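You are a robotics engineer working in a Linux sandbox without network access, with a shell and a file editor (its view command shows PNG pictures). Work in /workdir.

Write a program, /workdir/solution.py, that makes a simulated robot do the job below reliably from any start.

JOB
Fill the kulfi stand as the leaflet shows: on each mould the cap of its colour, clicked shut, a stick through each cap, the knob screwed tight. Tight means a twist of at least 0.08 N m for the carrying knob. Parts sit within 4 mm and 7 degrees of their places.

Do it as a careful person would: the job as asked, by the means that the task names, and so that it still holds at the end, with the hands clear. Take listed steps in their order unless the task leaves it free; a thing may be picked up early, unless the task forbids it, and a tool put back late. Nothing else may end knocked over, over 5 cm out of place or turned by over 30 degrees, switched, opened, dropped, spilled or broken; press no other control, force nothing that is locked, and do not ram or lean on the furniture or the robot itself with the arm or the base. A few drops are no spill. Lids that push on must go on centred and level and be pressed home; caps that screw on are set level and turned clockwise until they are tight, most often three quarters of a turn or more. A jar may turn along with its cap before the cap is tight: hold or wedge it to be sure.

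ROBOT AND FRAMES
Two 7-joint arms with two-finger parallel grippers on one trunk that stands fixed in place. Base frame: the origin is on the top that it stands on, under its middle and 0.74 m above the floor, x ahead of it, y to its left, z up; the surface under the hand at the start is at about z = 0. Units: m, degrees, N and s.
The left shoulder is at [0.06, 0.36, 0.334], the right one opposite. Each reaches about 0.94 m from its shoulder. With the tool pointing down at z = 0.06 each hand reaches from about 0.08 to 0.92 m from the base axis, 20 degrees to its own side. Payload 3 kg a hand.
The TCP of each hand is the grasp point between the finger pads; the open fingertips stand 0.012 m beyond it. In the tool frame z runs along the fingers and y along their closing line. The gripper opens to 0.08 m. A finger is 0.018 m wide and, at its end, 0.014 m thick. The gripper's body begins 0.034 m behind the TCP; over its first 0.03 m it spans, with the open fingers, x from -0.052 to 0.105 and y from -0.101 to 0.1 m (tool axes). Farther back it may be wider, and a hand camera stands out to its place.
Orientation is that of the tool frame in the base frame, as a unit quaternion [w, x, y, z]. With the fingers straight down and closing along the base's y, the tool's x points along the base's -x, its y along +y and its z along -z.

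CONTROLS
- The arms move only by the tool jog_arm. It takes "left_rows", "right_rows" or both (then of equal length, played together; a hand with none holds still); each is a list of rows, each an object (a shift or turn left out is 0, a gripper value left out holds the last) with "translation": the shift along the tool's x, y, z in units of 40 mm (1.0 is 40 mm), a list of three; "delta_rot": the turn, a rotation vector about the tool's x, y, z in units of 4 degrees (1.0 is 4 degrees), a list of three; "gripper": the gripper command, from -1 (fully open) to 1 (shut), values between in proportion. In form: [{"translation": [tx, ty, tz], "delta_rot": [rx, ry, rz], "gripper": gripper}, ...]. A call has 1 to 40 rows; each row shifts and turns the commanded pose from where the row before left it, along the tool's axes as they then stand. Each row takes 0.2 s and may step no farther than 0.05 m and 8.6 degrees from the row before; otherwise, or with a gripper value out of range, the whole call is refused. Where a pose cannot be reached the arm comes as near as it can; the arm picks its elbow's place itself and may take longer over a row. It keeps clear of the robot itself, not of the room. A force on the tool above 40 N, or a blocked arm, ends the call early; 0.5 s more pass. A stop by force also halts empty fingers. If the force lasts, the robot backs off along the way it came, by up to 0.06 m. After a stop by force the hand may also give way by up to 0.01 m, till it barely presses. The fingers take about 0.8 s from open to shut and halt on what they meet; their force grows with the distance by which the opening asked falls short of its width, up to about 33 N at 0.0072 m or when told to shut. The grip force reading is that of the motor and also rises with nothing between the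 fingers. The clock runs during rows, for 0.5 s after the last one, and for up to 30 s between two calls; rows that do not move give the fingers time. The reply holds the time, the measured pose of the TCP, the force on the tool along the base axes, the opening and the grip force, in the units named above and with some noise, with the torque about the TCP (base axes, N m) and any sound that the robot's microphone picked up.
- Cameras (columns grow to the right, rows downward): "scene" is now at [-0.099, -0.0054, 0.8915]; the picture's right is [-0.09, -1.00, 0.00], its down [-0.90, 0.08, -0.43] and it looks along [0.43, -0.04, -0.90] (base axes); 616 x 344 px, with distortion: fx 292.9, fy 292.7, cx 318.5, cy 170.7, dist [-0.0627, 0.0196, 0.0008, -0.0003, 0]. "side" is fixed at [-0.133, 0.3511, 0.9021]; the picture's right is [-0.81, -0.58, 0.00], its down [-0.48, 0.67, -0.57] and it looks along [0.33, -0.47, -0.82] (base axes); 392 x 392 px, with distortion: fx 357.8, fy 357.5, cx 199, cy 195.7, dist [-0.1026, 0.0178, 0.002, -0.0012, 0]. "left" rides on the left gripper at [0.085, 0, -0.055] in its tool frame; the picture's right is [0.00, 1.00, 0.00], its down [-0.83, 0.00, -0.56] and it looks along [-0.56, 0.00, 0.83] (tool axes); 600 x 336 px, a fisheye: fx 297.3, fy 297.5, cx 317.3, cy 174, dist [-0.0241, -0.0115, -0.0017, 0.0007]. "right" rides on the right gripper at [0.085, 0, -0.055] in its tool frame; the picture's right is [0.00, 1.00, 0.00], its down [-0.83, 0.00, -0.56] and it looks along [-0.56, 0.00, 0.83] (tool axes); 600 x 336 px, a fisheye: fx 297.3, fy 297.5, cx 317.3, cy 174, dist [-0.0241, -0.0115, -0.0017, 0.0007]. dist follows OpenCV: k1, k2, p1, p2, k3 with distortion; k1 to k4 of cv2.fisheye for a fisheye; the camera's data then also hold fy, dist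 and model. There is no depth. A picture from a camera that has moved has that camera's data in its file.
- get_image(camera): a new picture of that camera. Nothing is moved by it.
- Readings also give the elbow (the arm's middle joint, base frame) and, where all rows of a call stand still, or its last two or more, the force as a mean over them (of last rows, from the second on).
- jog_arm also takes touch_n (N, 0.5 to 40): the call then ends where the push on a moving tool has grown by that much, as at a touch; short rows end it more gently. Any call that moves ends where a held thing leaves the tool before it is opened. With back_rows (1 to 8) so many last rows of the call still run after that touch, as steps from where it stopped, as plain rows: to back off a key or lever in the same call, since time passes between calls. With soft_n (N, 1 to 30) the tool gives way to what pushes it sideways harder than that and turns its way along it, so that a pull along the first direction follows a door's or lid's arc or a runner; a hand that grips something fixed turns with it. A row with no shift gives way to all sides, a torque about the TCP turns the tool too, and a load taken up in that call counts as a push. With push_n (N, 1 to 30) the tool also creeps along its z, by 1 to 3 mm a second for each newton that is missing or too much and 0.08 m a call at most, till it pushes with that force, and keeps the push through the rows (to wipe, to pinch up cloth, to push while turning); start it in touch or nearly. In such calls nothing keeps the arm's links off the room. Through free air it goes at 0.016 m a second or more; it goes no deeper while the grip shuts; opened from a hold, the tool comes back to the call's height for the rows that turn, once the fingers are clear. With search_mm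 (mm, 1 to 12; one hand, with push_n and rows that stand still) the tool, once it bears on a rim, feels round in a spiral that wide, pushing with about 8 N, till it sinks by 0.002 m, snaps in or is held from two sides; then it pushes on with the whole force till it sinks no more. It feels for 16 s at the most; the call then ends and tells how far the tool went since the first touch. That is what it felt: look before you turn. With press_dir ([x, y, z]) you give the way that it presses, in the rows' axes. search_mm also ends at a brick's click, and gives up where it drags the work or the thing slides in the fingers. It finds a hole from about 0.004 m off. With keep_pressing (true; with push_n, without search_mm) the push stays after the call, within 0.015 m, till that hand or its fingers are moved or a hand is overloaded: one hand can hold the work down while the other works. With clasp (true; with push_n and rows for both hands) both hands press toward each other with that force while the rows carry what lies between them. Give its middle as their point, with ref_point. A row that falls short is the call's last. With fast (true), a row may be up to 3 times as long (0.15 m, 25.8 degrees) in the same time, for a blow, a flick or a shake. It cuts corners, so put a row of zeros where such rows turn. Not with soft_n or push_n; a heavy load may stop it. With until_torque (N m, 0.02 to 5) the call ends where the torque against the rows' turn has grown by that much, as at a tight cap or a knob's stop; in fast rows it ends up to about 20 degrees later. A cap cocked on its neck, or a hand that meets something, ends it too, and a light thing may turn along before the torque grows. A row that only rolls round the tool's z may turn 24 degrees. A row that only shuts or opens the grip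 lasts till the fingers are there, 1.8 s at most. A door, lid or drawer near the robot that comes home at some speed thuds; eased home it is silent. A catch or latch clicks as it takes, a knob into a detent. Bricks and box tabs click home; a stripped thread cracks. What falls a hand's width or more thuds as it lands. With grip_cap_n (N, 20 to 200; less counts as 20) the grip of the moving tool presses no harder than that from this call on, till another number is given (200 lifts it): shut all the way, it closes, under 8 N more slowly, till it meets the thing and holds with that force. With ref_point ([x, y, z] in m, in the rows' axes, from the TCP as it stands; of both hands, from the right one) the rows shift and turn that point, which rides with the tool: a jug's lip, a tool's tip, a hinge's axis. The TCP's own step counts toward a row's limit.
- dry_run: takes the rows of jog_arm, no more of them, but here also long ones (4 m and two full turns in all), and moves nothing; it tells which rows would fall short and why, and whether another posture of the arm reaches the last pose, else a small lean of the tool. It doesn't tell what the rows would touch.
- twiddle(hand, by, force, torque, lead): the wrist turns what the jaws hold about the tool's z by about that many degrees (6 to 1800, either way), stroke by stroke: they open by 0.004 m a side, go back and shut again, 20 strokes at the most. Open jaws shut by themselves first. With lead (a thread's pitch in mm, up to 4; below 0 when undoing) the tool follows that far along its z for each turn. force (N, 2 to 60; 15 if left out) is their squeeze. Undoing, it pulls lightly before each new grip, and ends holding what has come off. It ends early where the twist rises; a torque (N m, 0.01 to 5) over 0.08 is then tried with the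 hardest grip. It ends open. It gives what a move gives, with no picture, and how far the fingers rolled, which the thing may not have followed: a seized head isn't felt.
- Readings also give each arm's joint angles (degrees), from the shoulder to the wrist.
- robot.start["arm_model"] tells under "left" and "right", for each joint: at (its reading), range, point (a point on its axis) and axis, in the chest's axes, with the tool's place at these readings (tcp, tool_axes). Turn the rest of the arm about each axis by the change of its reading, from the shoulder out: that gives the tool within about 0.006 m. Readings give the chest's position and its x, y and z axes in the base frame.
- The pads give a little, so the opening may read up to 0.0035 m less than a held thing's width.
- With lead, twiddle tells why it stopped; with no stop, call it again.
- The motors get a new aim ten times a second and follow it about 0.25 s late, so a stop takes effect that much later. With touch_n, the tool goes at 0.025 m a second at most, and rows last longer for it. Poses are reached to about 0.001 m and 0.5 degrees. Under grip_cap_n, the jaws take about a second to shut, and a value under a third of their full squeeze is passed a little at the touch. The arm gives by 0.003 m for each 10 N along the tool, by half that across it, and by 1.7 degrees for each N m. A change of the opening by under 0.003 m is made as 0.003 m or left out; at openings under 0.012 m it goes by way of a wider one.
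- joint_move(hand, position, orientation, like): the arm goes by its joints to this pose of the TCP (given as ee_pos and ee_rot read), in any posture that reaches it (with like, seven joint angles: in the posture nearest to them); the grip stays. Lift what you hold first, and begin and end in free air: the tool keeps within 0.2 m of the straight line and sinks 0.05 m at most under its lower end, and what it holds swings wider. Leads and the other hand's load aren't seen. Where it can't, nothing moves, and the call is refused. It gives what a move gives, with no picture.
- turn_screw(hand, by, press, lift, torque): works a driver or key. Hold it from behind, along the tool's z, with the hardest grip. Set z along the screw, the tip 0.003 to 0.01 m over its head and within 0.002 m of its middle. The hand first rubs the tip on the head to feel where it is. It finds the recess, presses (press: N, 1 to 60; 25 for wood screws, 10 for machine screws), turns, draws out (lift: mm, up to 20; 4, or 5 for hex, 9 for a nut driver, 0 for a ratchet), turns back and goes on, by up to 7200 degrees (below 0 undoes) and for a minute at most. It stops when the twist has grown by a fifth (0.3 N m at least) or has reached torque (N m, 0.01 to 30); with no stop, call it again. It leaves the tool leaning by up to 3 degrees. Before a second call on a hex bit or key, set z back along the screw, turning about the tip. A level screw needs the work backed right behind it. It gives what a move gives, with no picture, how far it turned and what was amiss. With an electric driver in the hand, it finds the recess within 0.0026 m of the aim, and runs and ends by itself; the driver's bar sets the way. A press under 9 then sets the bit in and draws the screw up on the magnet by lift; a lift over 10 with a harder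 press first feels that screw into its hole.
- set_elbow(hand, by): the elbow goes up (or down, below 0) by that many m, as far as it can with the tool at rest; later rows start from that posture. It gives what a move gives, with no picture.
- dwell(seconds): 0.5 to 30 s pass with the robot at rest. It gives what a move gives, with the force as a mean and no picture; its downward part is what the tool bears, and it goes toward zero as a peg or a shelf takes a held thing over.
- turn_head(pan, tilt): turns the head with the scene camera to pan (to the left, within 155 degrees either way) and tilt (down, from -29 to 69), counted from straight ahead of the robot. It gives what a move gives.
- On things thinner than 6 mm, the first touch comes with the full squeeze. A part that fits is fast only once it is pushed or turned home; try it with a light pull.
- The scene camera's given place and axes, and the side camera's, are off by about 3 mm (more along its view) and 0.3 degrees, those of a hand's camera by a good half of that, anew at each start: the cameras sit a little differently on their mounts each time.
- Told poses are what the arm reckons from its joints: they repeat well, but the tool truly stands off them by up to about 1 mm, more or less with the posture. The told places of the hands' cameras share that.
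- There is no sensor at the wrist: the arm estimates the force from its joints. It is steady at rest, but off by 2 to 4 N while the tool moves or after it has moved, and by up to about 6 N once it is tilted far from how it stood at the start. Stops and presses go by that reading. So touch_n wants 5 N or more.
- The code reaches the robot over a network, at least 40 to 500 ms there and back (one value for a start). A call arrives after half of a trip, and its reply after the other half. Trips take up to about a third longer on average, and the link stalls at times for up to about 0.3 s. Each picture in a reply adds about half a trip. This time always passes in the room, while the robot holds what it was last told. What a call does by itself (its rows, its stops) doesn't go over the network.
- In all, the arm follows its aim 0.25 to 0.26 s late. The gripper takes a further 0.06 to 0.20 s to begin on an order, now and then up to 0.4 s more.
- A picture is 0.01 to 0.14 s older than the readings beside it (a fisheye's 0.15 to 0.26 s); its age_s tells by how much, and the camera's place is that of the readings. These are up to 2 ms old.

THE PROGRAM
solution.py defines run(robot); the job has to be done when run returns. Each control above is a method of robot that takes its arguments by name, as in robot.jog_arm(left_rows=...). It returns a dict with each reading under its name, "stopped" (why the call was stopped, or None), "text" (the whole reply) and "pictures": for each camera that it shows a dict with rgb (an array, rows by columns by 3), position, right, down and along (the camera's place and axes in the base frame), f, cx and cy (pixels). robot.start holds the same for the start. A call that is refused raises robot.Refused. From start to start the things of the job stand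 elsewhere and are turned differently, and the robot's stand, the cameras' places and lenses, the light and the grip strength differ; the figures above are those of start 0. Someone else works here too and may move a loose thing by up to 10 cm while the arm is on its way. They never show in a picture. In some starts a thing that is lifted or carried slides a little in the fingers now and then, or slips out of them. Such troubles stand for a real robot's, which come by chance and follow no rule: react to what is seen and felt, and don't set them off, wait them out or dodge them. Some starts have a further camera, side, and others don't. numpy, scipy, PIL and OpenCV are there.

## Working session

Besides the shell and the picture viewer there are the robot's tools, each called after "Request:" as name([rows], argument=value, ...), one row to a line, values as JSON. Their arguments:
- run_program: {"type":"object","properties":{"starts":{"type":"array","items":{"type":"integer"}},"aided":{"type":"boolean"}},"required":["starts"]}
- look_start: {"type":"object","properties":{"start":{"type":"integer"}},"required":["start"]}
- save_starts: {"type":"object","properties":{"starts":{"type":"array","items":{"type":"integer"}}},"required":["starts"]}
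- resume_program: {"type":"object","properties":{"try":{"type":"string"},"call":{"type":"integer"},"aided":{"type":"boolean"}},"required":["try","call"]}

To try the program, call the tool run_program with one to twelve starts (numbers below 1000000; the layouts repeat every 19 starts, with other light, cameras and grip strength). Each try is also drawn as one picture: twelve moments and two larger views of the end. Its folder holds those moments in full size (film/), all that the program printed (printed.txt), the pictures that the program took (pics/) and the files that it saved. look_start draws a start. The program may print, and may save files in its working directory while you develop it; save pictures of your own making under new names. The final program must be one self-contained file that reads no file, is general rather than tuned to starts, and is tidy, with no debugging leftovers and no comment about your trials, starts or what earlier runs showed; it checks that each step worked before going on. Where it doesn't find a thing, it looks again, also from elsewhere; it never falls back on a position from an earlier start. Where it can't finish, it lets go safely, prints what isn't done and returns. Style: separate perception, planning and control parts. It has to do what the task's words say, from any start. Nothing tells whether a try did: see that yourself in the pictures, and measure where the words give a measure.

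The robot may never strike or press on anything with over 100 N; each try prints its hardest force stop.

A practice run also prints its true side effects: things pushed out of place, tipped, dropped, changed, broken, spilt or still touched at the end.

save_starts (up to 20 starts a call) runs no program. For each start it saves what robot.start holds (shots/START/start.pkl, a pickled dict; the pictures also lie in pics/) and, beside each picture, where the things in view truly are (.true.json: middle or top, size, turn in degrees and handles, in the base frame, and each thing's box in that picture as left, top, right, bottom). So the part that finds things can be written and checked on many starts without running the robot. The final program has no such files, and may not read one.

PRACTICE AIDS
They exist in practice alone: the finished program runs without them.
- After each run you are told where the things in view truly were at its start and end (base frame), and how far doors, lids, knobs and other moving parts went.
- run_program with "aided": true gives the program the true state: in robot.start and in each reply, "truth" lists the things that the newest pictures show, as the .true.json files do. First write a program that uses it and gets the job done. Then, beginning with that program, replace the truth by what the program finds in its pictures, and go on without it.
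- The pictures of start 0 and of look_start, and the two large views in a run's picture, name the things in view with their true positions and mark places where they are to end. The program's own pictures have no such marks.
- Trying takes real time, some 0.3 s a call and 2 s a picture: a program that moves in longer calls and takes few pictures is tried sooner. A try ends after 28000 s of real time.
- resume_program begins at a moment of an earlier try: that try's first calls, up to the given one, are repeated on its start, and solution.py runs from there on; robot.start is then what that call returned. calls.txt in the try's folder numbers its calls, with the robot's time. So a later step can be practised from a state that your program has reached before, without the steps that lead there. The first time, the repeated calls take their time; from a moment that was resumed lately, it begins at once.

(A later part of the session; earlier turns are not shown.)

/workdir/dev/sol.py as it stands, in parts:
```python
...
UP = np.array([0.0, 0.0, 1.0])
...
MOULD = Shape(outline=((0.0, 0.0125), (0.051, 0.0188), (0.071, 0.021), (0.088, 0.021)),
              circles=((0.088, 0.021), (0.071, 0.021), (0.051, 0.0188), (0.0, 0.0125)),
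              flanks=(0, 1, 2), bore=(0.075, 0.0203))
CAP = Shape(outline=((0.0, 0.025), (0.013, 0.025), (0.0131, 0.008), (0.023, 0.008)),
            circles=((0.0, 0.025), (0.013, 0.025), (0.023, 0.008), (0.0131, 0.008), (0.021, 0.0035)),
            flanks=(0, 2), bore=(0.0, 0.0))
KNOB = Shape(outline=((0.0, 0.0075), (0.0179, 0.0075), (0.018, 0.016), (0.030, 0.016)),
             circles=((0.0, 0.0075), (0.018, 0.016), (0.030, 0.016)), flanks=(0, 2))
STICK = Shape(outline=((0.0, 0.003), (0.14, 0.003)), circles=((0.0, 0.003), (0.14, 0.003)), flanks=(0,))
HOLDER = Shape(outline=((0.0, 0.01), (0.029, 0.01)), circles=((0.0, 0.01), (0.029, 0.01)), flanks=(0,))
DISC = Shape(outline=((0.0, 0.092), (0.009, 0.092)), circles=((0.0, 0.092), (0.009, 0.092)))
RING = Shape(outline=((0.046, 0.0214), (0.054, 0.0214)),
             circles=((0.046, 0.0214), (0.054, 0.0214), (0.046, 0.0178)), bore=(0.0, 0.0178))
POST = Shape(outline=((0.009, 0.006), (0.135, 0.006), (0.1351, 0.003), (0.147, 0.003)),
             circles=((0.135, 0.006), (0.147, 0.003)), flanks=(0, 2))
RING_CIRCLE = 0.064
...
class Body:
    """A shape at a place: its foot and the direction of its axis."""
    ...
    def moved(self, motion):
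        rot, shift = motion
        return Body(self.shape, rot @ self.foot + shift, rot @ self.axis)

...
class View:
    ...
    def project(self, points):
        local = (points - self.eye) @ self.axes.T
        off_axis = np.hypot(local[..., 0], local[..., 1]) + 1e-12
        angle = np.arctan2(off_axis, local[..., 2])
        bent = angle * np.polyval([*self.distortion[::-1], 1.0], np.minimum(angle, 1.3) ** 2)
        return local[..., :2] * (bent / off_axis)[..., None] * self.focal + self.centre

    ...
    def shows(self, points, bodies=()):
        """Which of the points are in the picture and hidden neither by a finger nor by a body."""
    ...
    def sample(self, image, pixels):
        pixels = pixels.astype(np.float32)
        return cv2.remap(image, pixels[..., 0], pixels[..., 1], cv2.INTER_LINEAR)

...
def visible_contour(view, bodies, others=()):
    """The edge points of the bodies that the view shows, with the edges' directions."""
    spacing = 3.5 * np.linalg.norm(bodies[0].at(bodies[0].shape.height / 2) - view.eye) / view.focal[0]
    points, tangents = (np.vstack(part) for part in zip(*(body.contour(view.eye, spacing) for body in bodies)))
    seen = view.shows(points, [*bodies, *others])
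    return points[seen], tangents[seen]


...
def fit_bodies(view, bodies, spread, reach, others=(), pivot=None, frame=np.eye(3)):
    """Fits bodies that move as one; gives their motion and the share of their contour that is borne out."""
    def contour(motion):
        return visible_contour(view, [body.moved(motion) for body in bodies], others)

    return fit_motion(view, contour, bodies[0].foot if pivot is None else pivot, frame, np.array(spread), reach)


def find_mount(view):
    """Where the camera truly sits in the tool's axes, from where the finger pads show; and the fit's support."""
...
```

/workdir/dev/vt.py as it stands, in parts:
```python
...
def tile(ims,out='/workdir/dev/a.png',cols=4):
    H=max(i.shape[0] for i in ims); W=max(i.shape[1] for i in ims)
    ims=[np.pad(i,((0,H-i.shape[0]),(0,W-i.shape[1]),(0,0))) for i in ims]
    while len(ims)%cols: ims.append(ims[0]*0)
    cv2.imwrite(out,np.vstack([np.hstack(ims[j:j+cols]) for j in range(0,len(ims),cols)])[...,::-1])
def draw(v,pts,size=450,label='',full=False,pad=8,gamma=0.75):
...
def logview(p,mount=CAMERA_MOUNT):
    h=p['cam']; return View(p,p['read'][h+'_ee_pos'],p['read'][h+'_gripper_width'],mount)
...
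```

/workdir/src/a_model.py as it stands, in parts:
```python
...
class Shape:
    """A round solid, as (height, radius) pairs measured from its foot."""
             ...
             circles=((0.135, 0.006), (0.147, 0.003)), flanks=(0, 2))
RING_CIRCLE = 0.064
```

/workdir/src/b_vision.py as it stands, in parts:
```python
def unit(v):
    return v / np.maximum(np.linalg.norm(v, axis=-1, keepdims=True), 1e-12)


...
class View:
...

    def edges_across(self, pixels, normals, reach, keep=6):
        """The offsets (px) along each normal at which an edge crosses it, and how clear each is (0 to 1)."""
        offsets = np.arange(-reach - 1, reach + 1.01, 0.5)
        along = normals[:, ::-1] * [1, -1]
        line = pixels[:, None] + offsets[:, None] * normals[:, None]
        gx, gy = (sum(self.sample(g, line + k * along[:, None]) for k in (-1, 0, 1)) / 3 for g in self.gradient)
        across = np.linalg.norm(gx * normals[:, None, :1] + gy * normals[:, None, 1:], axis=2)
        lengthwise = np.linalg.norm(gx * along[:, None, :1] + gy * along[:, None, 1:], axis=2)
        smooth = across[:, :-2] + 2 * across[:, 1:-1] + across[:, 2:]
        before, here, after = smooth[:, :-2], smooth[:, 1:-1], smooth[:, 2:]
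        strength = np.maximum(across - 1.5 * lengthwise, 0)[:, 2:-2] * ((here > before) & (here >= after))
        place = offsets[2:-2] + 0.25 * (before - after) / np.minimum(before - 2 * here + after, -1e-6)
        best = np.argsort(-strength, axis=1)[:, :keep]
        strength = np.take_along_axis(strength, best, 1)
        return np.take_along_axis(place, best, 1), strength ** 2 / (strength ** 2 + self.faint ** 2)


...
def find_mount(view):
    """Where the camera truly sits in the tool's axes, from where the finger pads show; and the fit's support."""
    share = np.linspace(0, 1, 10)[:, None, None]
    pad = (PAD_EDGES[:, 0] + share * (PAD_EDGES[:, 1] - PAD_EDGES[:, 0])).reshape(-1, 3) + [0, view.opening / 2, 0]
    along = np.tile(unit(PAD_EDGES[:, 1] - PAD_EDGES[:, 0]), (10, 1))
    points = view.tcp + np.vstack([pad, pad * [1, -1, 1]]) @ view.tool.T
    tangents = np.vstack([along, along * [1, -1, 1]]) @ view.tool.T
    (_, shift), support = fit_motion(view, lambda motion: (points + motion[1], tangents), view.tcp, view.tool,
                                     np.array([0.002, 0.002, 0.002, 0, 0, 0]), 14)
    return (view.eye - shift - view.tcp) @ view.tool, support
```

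View /workdir/dev/a.png

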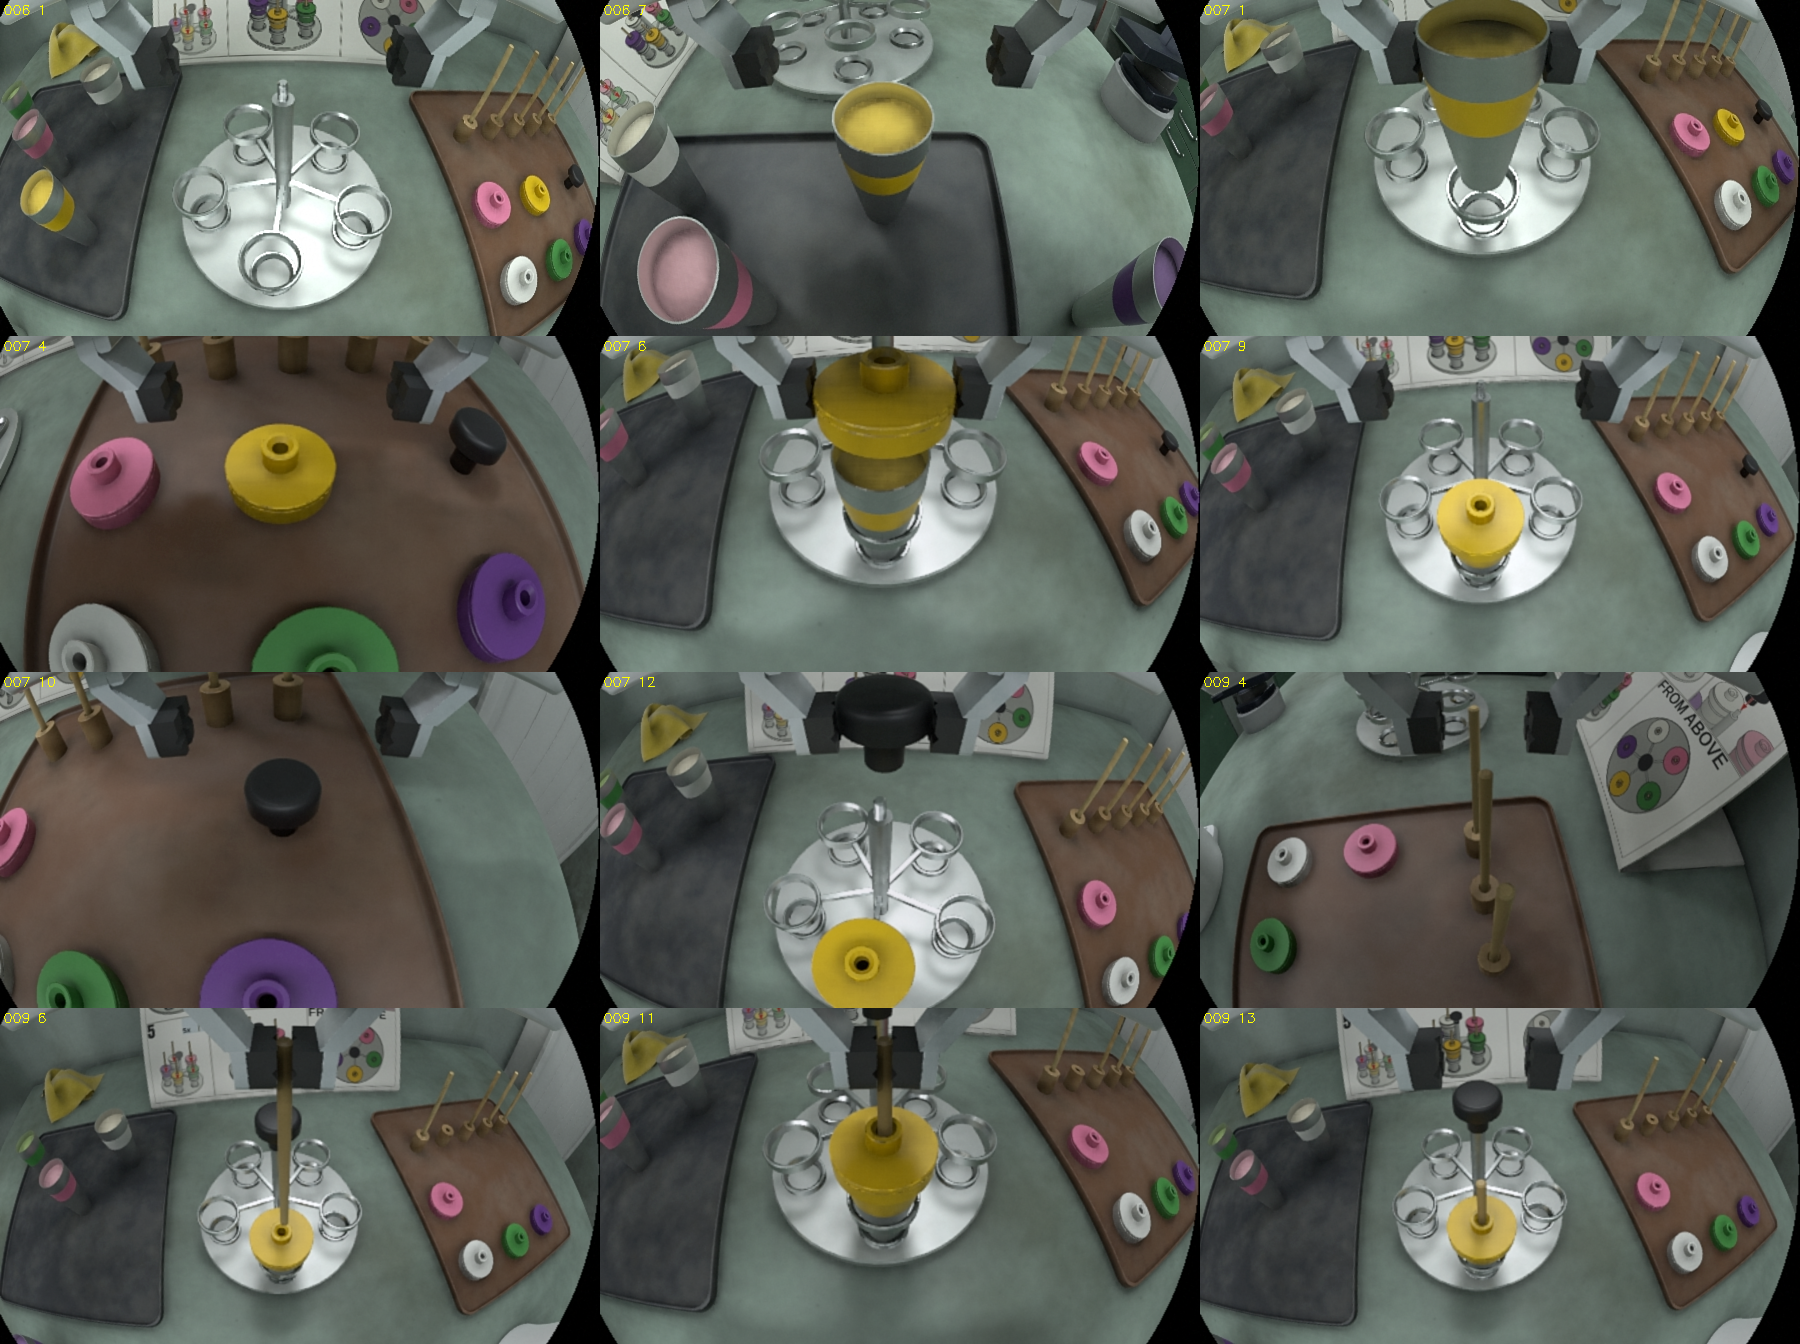

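```bash
cd /workdir/dev; cat > t7.py <<'E'
from vt import *
LL={r:pickle.load(open(f'../runs/{r}_start0/log.pkl','rb')) for r in ('006','007','008','009')}
M={}
for h,i in(('left',0),('right',12)): M[h]=find_mount(logview(LL['006'][i]))[0]; print(M[h])
def B(sh,x,y,z): return Body(sh,np.array([x,y,z]),UP)
def stand(x,y,yaw):
    a=np.radians(yaw-90+72*np.arange(5))
    return [B(DISC,x,y,0),B(POST,x,y,0)]+[B(RING,x+RING_CIRCLE*np.cos(t),y+RING_CIRCLE*np.sin(t),0) for t in a]
ims=[]
for r,i,b,sp in (('006',1,stand(.342,-.079,-169),[.002,.002,0,0,0,2]),('006',7,[B(MOULD,.303,.115,.004)],[.002,.002,0,0,0,0]),('007',1,[B(MOULD,.278,-.07,.071)],[.001,.001,.001,0,2,0]),
   ('007',4,[B(CAP,.337,-.384,.004)],[.002,.002,0,0,0,0]),('007',6,[B(CAP,.278,-.07,.1205)],[.001,.001,.001,0,2,0]),('007',10,[B(KNOB,.3475,-.487,.004)],[.002,.002,0,0,0,0]),('007',12,[B(KNOB,.342,-.079,.1655)],[.001,.001,.001,0,2,0]),
   ('009',4,[B(STICK,.432,-.341,.004),B(HOLDER,.432,-.341,.004)],[.002,.002,0,0,0,0]),('009',6,[B(STICK,.282,-.077,.126)],[.001,.001,.001,0,1,0])):
    p=LL[r][i]; v=logview(p,M[p['cam']]); t=time.time(); m,s=fit_bodies(v,b,sp,8); t=time.time()-t
    bb=[x.moved(m) for x in b]; print(r,i,bb[0].foot-b[0].foot,bb[0].axis,'%.2f %.2fs'%(s,t))
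    ims.append(draw(v,visible_contour(v,bb)[0],560,f'{r} {i}',gamma=0.7))
tile(ims,cols=3)
E
python3 t7.py | cut -c1-260
```

```text
[ 0.0842  0.0002 -0.0539]
[ 0.0859  0.0009 -0.0548]
006 1 [ 0.0005 -0.0004  0.    ] [0. 0. 1.] 0.49 0.32s
006 7 [-0.0004 -0.0005  0.    ] [0. 0. 1.] 0.43 0.07s
007 1 [ 0.0011 -0.0004 -0.0016] [0.0068 0.     1.    ] 0.63 0.07s
007 4 [0.0002 0.0017 0.    ] [0. 0. 1.] 0.38 0.08s
007 6 [ 0.0015 -0.0002 -0.0011] [0.0236 0.     0.9997] 0.55 0.08s
007 10 [0.0029 0.0005 0.    ] [0. 0. 1.] 0.56 0.04s
007 12 [ 0.0023 -0.0001  0.0012] [0.0351 0.     0.9994] 0.60 0.04s
009 4 [-0.     -0.0015  0.    ] [0. 0. 1.] 0.43 0.05s
009 6 [-0.0008 -0.001  -0.0009] [0.0278 0.     0.9996] 0.60 0.03s
```

View /workdir/dev/a.png

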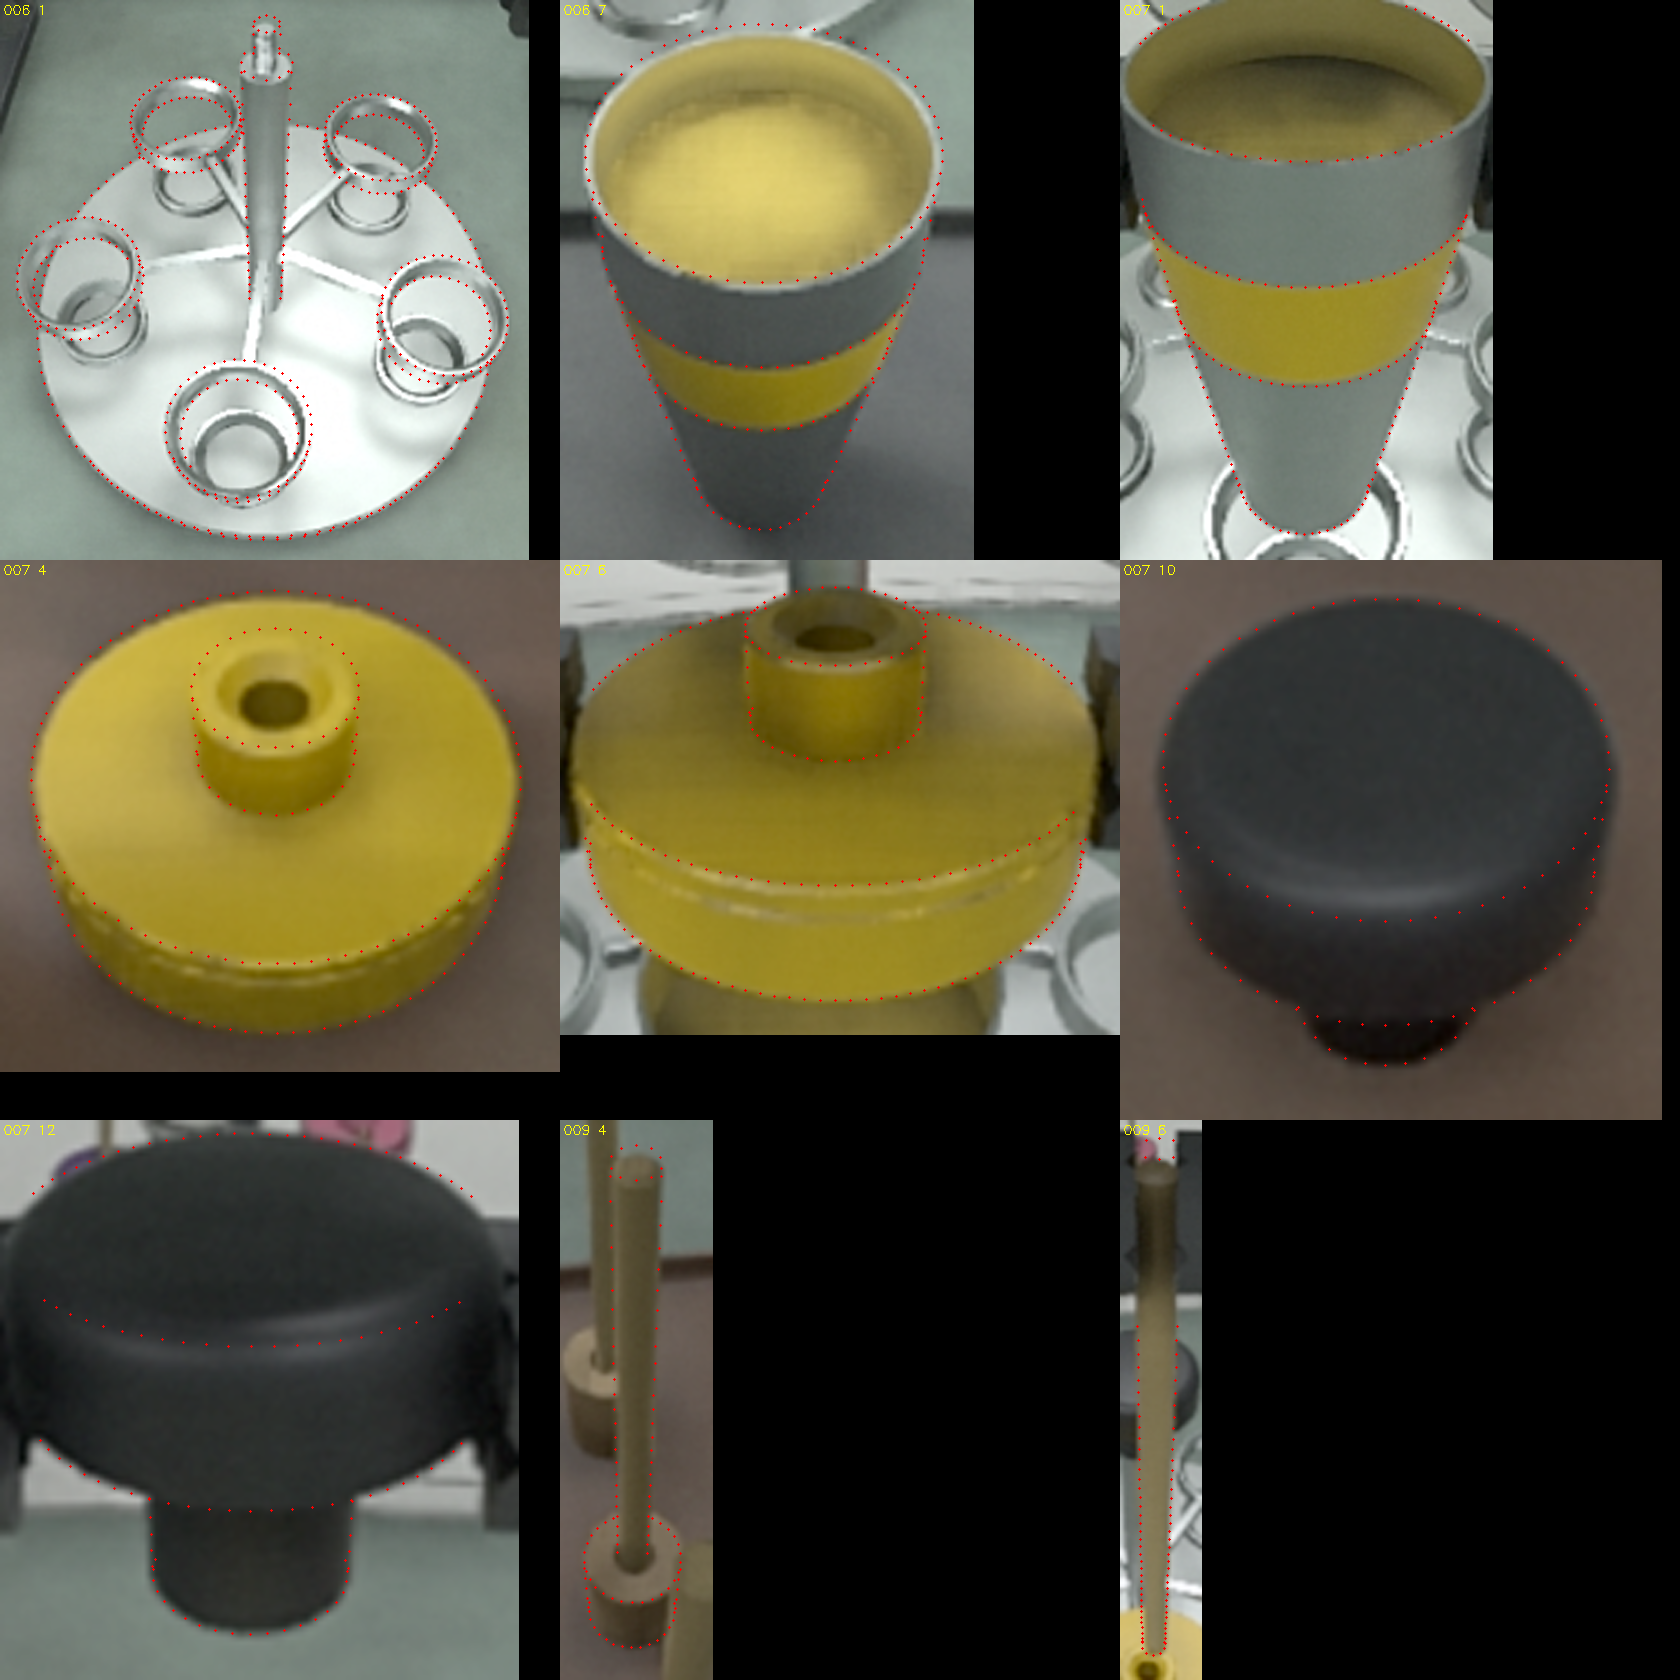

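```bash
cd /workdir/dev; cat > t8.py <<'E'
from vt import *
from collections import defaultdict
D=defaultdict(list)
for s in (1,4,5,6,7,10,13):
    L=pickle.load(open(f'../runs/011_start{s}/log.pkl','rb'))
    for i in (1,2,4,5):
        p=L[i]; v=logview(p)
        fp=np.array([[0.0088,sg*(v.opening/2+0.012),z] for sg in(-1,1) for z in(-.002,.002,.005,.008)])
        grey=np.median(v.sample(v.rgb,v.project(v.tcp+fp@v.tool.T)[None])[0],0)
        for t in p['read']['truth']:
            n=t['name']
            if 'mould' not in n: continue
            cap='cap' in n; a=np.linspace(0,6.28,16)[:,None]; r=0.016 if cap else 0.008
            P=np.array([*t['centre'][:2],t['foot_top_z'][0]+(0.013 if cap else 0.088)])+r*np.c_[np.cos(a),np.sin(a),0*a]
            if v.shows(P).mean()<1 or np.linalg.norm((P[0]-v.eye)[:2])>0.25: continue
            c=np.median(v.sample(v.rgb,v.project(P)[None])[0],0); l=np.log(c+5)-np.log(grey+5)
            D[n].append([l[0]-l[1],(l[0]+l[1])/2-l[2],l.mean(),*c])
for n,d in D.items(): d=np.array(d); print('%-18s'%n,len(d),d.mean(0).round(2),d.std(0).round(2))
E
python3 t8.py | cut -c1-260
```

```text
mango mould        15 [  0.18   0.88  -0.25 167.58 149.87  66.1 ] [ 0.02  0.07  0.23 18.07 14.78 10.06]
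pista mould        5 [ -0.11   0.4   -0.22 114.28 141.18  89.15] [ 0.01  0.01  0.17 15.8  17.   10.22]
rose mould         7 [  0.3    0.1    0.04 171.96 136.99 142.46] [ 0.02  0.01  0.16 20.67 14.46 14.59]
malai mould        7 [  0.07   0.15   0.09 164.01 164.92 146.51] [ 0.01  0.02  0.24 10.67 13.28 18.55]
jamun mould        7 [  0.28  -0.2   -0.26 112.22  90.27 127.74] [ 0.04  0.02  0.17 12.24  7.05  9.22]
pink mould cap     21 [  0.59   0.08  -0.17 173.01 101.02 126.24] [ 0.03  0.03  0.23 18.76 11.58 14.41]
white mould cap    20 [  0.03   0.05   0.14 177.59 184.5  178.69] [ 0.02  0.03  0.22 21.28 20.58 21.48]
yellow mould cap   12 [  0.23   1.31  -0.43 164.77 139.26  41.67] [ 0.01  0.3   0.3  17.74 14.39 15.79]
green mould cap    14 [ -0.52   0.32  -0.69  59.78 110.95  60.15] [ 0.06  0.04  0.24  7.34 10.71  8.8 ]
purple mould cap   9 [ 0.43 -0.42 -0.77 69.51 47.5  94.87] [0.04 0.03 0.21 6.73 5.69 8.67]
```

```bash
cd /workdir; python3 - <<'E'
s=open('src/a_model.py').read()
s=s.replace('''RING_CIRCLE = 0.064

''','''CUP = Shape(outline=((0.009, 0.016), (0.017, 0.016)), circles=((0.017, 0.016), (0.017, 0.0137)), bore=(0.0, 0.0137))
RING_CIRCLE = 0.064
TRAY_FLOOR = 0.004


@dataclass(frozen=True, eq=False)
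class Kind:
    """What the parts of one kind share. Heights are measured from the part's foot."""
    name: str
    shape: Shape
    rim: tuple      # (height, radius) of the circle by which it is found from above
    patch: tuple    # (height, radius) of a circle on which it shows its colour
    tints: dict     # by colour: log(red / green) and log(yellow / blue), against the fingers' grey
    grasp: float    # where the TCP is when it is held
    width: float    # what the jaws read when they hold it
    opening: float  # how far the jaws open round it
    seat: float     # how high its foot stands above the table when it is home


MOULDS = Kind("mould", MOULD, rim=(0.088, 0.021), patch=(0.088, 0.008), grasp=0.079, width=0.0422, opening=0.064,
              seat=0.012, tints={"yellow": (0.18, 0.88), "green": (-0.11, 0.40), "pink": (0.30, 0.10),
                                 "white": (0.07, 0.15), "purple": (0.28, -0.20)})
CAPS = Kind("cap", CAP, rim=(0.013, 0.025), patch=(0.013, 0.017), grasp=0.0145, width=0.0496, opening=0.068,
            seat=0.090, tints={"yellow": (0.23, 1.25), "green": (-0.52, 0.32), "pink": (0.59, 0.08),
                               "white": (0.03, 0.05), "purple": (0.43, -0.42)})
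KNOBS = Kind("knob", KNOB, rim=(0.028, 0.016), patch=(0.030, 0.008), grasp=0.0245, width=0.0322, opening=0.054,
             seat=0.135, tints={"black": (0.0, 0.0)})
STICKS = Kind("stick", STICK, rim=(0.029, 0.01), patch=(0.1, 0.0), grasp=0.134, width=0.0052, opening=0.028,
              seat=0.016, tints={"bamboo": (0.2, 0.5)})

''')
open('src/a_model.py','w').write(s)
s=open('src/b_vision.py').read()
s=s.replace("np.array([0.002, 0.002, 0.002, 0, 0, 0]), 14)","np.array([0.002, 0.002, 0.002, 0, 0, 0]), 20)")
s=s.replace('''    def edges_across(''','''    def tint(self, points):
        """The colour at the points against the fingers' grey: two log ratios of its channels, and its lightness."""
        fingers = np.array([[0.0088, side * (self.opening / 2 + 0.012), z]
                            for side in (-1, 1) for z in (-0.002, 0.002, 0.005, 0.008)])
        colour, grey = (np.median(self.sample(self.rgb, self.project(p)[None])[0], 0)
                        for p in (points, self.tcp + fingers @ self.tool.T))
        red, green, blue = np.log((colour + 5) / (grey + 5))
        return np.array([red - green, (red + green) / 2 - blue, (red + green + blue) / 3])

    def edges_across(''')
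open('src/b_vision.py','w').write(s)
E
cat > src/c_scene.py <<'E'


# ======================================================================================
# Perception: finding the stand and the parts, and keeping track of them
# ======================================================================================

CELL = 0.002
GRID = np.stack(np.meshgrid(np.arange(0.04, 0.58, CELL), np.arange(-0.72, 0.72, CELL), indexing="ij"), -1)


def upright(shape, place, height=0.0):
    return Body(shape, np.array([place[0], place[1], height]), UP)


def heading(angle):
    return np.stack([np.cos(np.radians(angle)), np.sin(np.radians(angle))], -1)


def circle(centre, radius, count=16):
    return centre + radius * np.c_[heading(np.arange(count) * 360 / count), np.zeros(count)]


def grid_in(view, height):
    """Where the grid's cells show in the view at this height, and how much the view counts for each."""
    points = np.concatenate([GRID, np.full(GRID.shape[:2] + (1,), height)], -1)
    pixels = view.project(points)
    steepness = unit(view.eye - points)[..., 2]
    return pixels, ((view.sample(view.free.astype(np.float32), pixels) > 0.99) * steepness ** 4).astype(np.float32)


def rim_votes(views, height, radius):
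    """For each cell of the grid, how well the views bear out a level circle round it (0 to 1)."""
    votes, weights = np.zeros((2, *GRID.shape[:2]), np.float32)
    for view in views:
        pixels, weight = grid_in(view, height)
        flat = view.sample(cv2.GaussianBlur(view.rgb, (0, 0), 0.8), pixels)
        gx, gy = (cv2.Scharr(flat, cv2.CV_32F, dy, 1 - dy) / 32 for dy in (0, 1))
        xx, xy, yy = (gx * gx).sum(2), (gx * gy).sum(2), (gy * gy).sum(2)
        own_votes, own_weights = np.zeros((2, *GRID.shape[:2]), np.float32)
        for cos, sin in heading(np.arange(0, 180, 12)).astype(np.float32):
            across = np.maximum(xx * cos * cos + 2 * xy * cos * sin + yy * sin * sin, 0)
            edge = np.maximum(np.sqrt(across) - 1.5 * np.sqrt(np.maximum(xx + yy - across, 0)), 0) ** 2
            both = np.dstack([weight * edge / (edge + (1.5 * view.faint) ** 2), weight]).astype(np.float32)
            for step in (radius / CELL, -radius / CELL):
                shifted = cv2.warpAffine(both, np.array([[1, 0, step * sin], [0, 1, step * cos]]), both.shape[1::-1])
                own_votes += shifted[..., 0] / 30
                own_weights += shifted[..., 1] / 30
        votes += cv2.dilate(own_votes, np.ones((3, 3)))
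        weights += own_weights
    return votes / (weights + 0.2)


def stick_votes(views):
    """For each cell of the grid, how well the views bear out a thin, yellowish, upright rod on it (0 to 1)."""
    votes, weights = np.zeros((2, *GRID.shape[:2]), np.float32)
    for view in views:
        yellow = cv2.GaussianBlur(view.rgb @ np.float32([1, 1, -2]), (0, 0), 1.0)
        ridge = cv2.morphologyEx(yellow, cv2.MORPH_TOPHAT, cv2.getStructuringElement(cv2.MORPH_ELLIPSE, (17, 17)))
        ridge = ridge ** 2 / (ridge ** 2 + 20 ** 2)
        for height in np.linspace(0.05, 0.135, 6):
            pixels, weight = grid_in(view, height)
            votes += weight * view.sample(ridge, pixels) / 6
            weights += weight / 6
    return votes / (weights + 0.2)


def peaks(votes, least, apart, count):
    """The best places on the grid, with their votes."""
    votes, found = cv2.GaussianBlur(votes, (0, 0), 0.8), []
    while len(found) < count and votes.max() > least:
        place = GRID[np.unravel_index(votes.argmax(), votes.shape)]
        found.append((place, float(votes.max())))
        votes = votes * (np.linalg.norm(GRID - place, axis=2) > apart)
    return found


def best_view(views, points, bodies=()):
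    """The view that shows the most of the points from the most nearly above."""
    return max(views, key=lambda v: v.shows(points, bodies).mean() ** 2 * unit(v.eye - points.mean(0))[2])
E
cd dev; cat > t9.py <<'E'
from vt import *
ims=[]
for s in (1,4,5,6,7,10,13):
    L=pickle.load(open(f'../runs/011_start{s}/log.pkl','rb'))
    V=[logview(L[i],L[i]['mount']) for i in (1,2,4,5)]
    T={}
    for i in (1,2,4,5):
        for t in L[i]['read']['truth']: T[t['name']+str(t['centre'][:2])]=t
    def name(p):
        t=min(T.values(),key=lambda t:np.linalg.norm(t['centre'][:2]-p)); d=np.linalg.norm(t['centre'][:2]-p)
        return t['name'][:3]+t['name'][-1]+'%.0f'%(d*1000) if d<0.008 else '(%.2f,%.2f)'%tuple(p)
    t0=time.time(); row=[]
    for nm,vo in (('disc',rim_votes(V,0.008,0.092)),('mould',rim_votes(V,0.091,0.021)),('cap',rim_votes(V,0.017,0.025)),('knob',rim_votes(V,0.032,0.016)),('hold',rim_votes(V,0.033,0.01)),('stick',stick_votes(V))):
        print(s,nm,' '.join('%s:%.2f'%(name(p),v) for p,v in peaks(vo,0.1,0.03,2 if nm=='disc' else 8)))
        row.append(np.repeat((vo[::-1,::-1]*255).astype(np.uint8)[...,None],3,2))
    print(time.time()-t0)
    if s==7: tile(row,cols=2)
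E
python3 t9.py | cut -c1-260
```

```text
1 disc kuld1:0.81 (0.04,-0.36):0.40
1 mould mand1:0.86 rosd2:0.84 mald1:0.82 pisd1:0.68 jamd2:0.66 (0.34,-0.16):0.58 (0.27,-0.15):0.58 grep3:0.54
1 cap whip3:0.92 pinp3:0.91 yelp2:0.89 grep2:0.85 purp2:0.77 (0.33,0.02):0.56 (0.37,-0.06):0.48 (0.48,0.40):0.46
1 knob (0.33,-0.38):0.67 (0.34,0.01):0.66 (0.57,-0.13):0.65 (0.36,-0.06):0.53 whip3:0.52 (0.39,0.07):0.52 (0.35,-0.19):0.48 yelp6:0.47
1 hold (0.33,0.01):0.65 bamk2:0.63 (0.37,-0.05):0.62 bamk1:0.58 bamk3:0.58 (0.56,-0.13):0.54 bamk2:0.53 (0.57,0.03):0.53
1 stick bamk2:0.57 bamk2:0.56 (0.33,-0.26):0.55 bamk5:0.55 bamk5:0.53 bamk4:0.48 (0.55,-0.13):0.41 (0.41,-0.30):0.40
2.2227745056152344
4 disc kuld1:0.82 (0.04,-0.36):0.48
4 mould rosd1:0.85 mand1:0.85 jamd1:0.68 pisd2:0.68 mald1:0.63 (0.27,-0.15):0.59 (0.34,-0.14):0.58 (0.28,-0.34):0.53
4 cap whip1:0.92 pinp2:0.91 yelp1:0.89 grep3:0.84 purp1:0.76 (0.58,-0.11):0.56 (0.23,0.42):0.50 (0.41,-0.03):0.49
4 knob (0.56,-0.12):0.68 (0.36,-0.36):0.64 (0.35,0.02):0.56 (0.39,0.09):0.52 whip1:0.52 pinp1:0.48 (0.46,-0.00):0.48 yelp3:0.46
4 hold bamk2:0.67 (0.35,0.03):0.64 bamk1:0.61 bamk1:0.60 (0.40,-0.03):0.56 (0.56,0.04):0.56 (0.56,-0.12):0.53 (0.57,0.01):0.52
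4 stick bamk1:0.61 bamk2:0.59 bamk1:0.58 bamk4:0.53 bamk2:0.51 (0.34,-0.25):0.51 (0.43,-0.31):0.43 (0.55,-0.12):0.41
2.2967536449432373
5 disc kuld1:0.81 (0.04,-0.35):0.50
5 mould mand1:0.87 rosd1:0.85 pisd1:0.70 mald3:0.66 jamd1:0.65 (0.26,-0.16):0.57 (0.33,-0.16):0.57 grep6:0.56
5 cap whip2:0.92 pinp2:0.91 yelp0:0.90 grep1:0.85 purp1:0.78 (0.58,-0.11):0.59 (0.36,0.05):0.55 (0.37,-0.02):0.51
5 knob (0.56,-0.12):0.73 (0.33,-0.38):0.67 (0.36,0.04):0.57 (0.46,0.43):0.55 (0.38,-0.03):0.53 (0.42,0.08):0.52 whip4:0.52 (0.44,-0.03):0.50
5 hold bamk0:0.64 (0.36,0.05):0.63 (0.57,0.01):0.62 bamk2:0.61 (0.38,-0.03):0.61 bamk1:0.60 (0.56,-0.12):0.57 bamk0:0.57
5 stick bamk2:0.66 bamk2:0.66 bamk2:0.63 bamk1:0.61 bamk2:0.58 (0.32,-0.26):0.56 (0.32,-0.29):0.49 (0.53,-0.10):0.47
2.2466747760772705
6 disc kuld1:0.80 (0.04,-0.36):0.47
6 mould mand1:0.87 rosd2:0.84 mald1:0.80 jamd1:0.70 pisd1:0.67 (0.32,0.02):0.55 (0.32,-0.29):0.54 (0.27,-0.37):0.53
6 cap whip2:0.91 pinp2:0.90 yelp1:0.88 grep3:0.81 purp1:0.74 (0.32,0.03):0.60 (0.36,-0.05):0.50 (0.46,0.05):0.48
6 knob (0.57,-0.14):0.67 (0.35,-0.40):0.63 (0.32,0.02):0.62 (0.37,0.07):0.54 (0.36,-0.05):0.54 (0.24,-0.22):0.52 (0.47,0.43):0.49 (0.43,-0.03):0.48
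6 hold bamk1:0.75 (0.32,0.02):0.66 (0.35,-0.04):0.64 bamk1:0.57 bamk1:0.56 (0.57,0.02):0.55 bamk2:0.55 (0.37,0.08):0.53
6 stick bamk1:0.63 bamk1:0.61 bamk1:0.59 bamk3:0.58 (0.32,-0.27):0.57 bamk2:0.56 (0.55,-0.14):0.44 (0.32,-0.30):0.44
2.2322256565093994
7 disc kuld1:0.80 (0.04,0.35):0.39
7 mould mand0:0.84 rosd1:0.80 mald1:0.75 (0.26,-0.08):0.64 (0.33,-0.07):0.63 jamd2:0.62 (0.32,-0.14):0.55 (0.31,0.04):0.53
7 cap whip1:0.92 pinp1:0.91 yelp2:0.90 grep2:0.83 purp3:0.76 (0.51,0.30):0.62 (0.32,0.05):0.58 (0.37,0.42):0.53
7 knob (0.31,0.04):0.65 (0.33,-0.28):0.60 (0.57,-0.00):0.58 (0.28,0.10):0.54 (0.33,0.16):0.52 (0.49,0.29):0.48 whip7:0.48 (0.38,0.06):0.46
7 hold bamk2:0.71 (0.31,0.04):0.66 (0.58,0.12):0.66 bamk1:0.60 bamk2:0.59 bamk3:0.58 (0.33,0.17):0.57 (0.27,0.11):0.54
7 stick bamk2:0.67 bamk2:0.66 bamk3:0.66 bamk3:0.56 bamk2:0.56 (0.33,-0.14):0.48 (0.41,-0.08):0.44 mand6:0.43
2.27645206451416
10 disc kuld2:0.83 (0.04,-0.36):0.46
10 mould mand3:0.81 rosd2:0.80 mald1:0.67 jamd1:0.64 (0.23,-0.07):0.61 (0.30,-0.07):0.60 pisd1:0.54 (0.30,-0.14):0.53
10 cap whip3:0.92 pinp2:0.91 yelp2:0.90 grep1:0.83 purp3:0.79 (0.27,0.11):0.52 (0.32,0.05):0.51 (0.34,0.41):0.51
10 knob (0.54,0.02):0.77 (0.54,-0.05):0.74 (0.51,-0.02):0.71 (0.31,-0.27):0.65 (0.32,0.04):0.59 (0.27,0.10):0.54 (0.23,-0.09):0.52 (0.32,0.16):0.49
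10 hold (0.55,-0.02):0.76 bamk3:0.71 (0.32,0.04):0.68 bamk2:0.65 bamk1:0.64 bamk2:0.63 (0.27,0.10):0.58 bamk1:0.55
10 stick bamk1:0.68 bamk0:0.64 bamk1:0.64 bamk2:0.60 bamk1:0.56 (0.52,0.14):0.50 (0.31,-0.14):0.47 (0.51,0.27):0.40
2.356626272201538
13 disc kuld1:0.79 (0.04,-0.36):0.44
13 mould mand1:0.85 mald1:0.84 rosd1:0.82 jamd1:0.67 (0.28,-0.12):0.61 (0.35,-0.11):0.61 (0.52,-0.05):0.50 (0.35,-0.18):0.50
13 cap whip1:0.92 pinp1:0.90 yelp0:0.89 grep1:0.81 purp1:0.73 (0.58,-0.06):0.53 (0.41,-0.01):0.51 (0.38,0.36):0.50
13 knob (0.56,-0.07):0.64 (0.36,-0.33):0.63 (0.34,0.05):0.58 (0.36,0.11):0.55 whip1:0.49 (0.40,-0.00):0.48 pinp1:0.46 yelp4:0.45
13 hold bamk2:0.68 (0.34,0.04):0.60 (0.57,0.06):0.60 bamk1:0.60 bamk1:0.58 (0.40,-0.00):0.54 (0.36,0.11):0.54 bamk1:0.49
13 stick bamk3:0.63 bamk2:0.61 bamk2:0.59 bamk1:0.57 (0.54,-0.07):0.54 bamk1:0.53 (0.43,-0.12):0.46 (0.43,-0.24):0.46
2.2443060874938965
```

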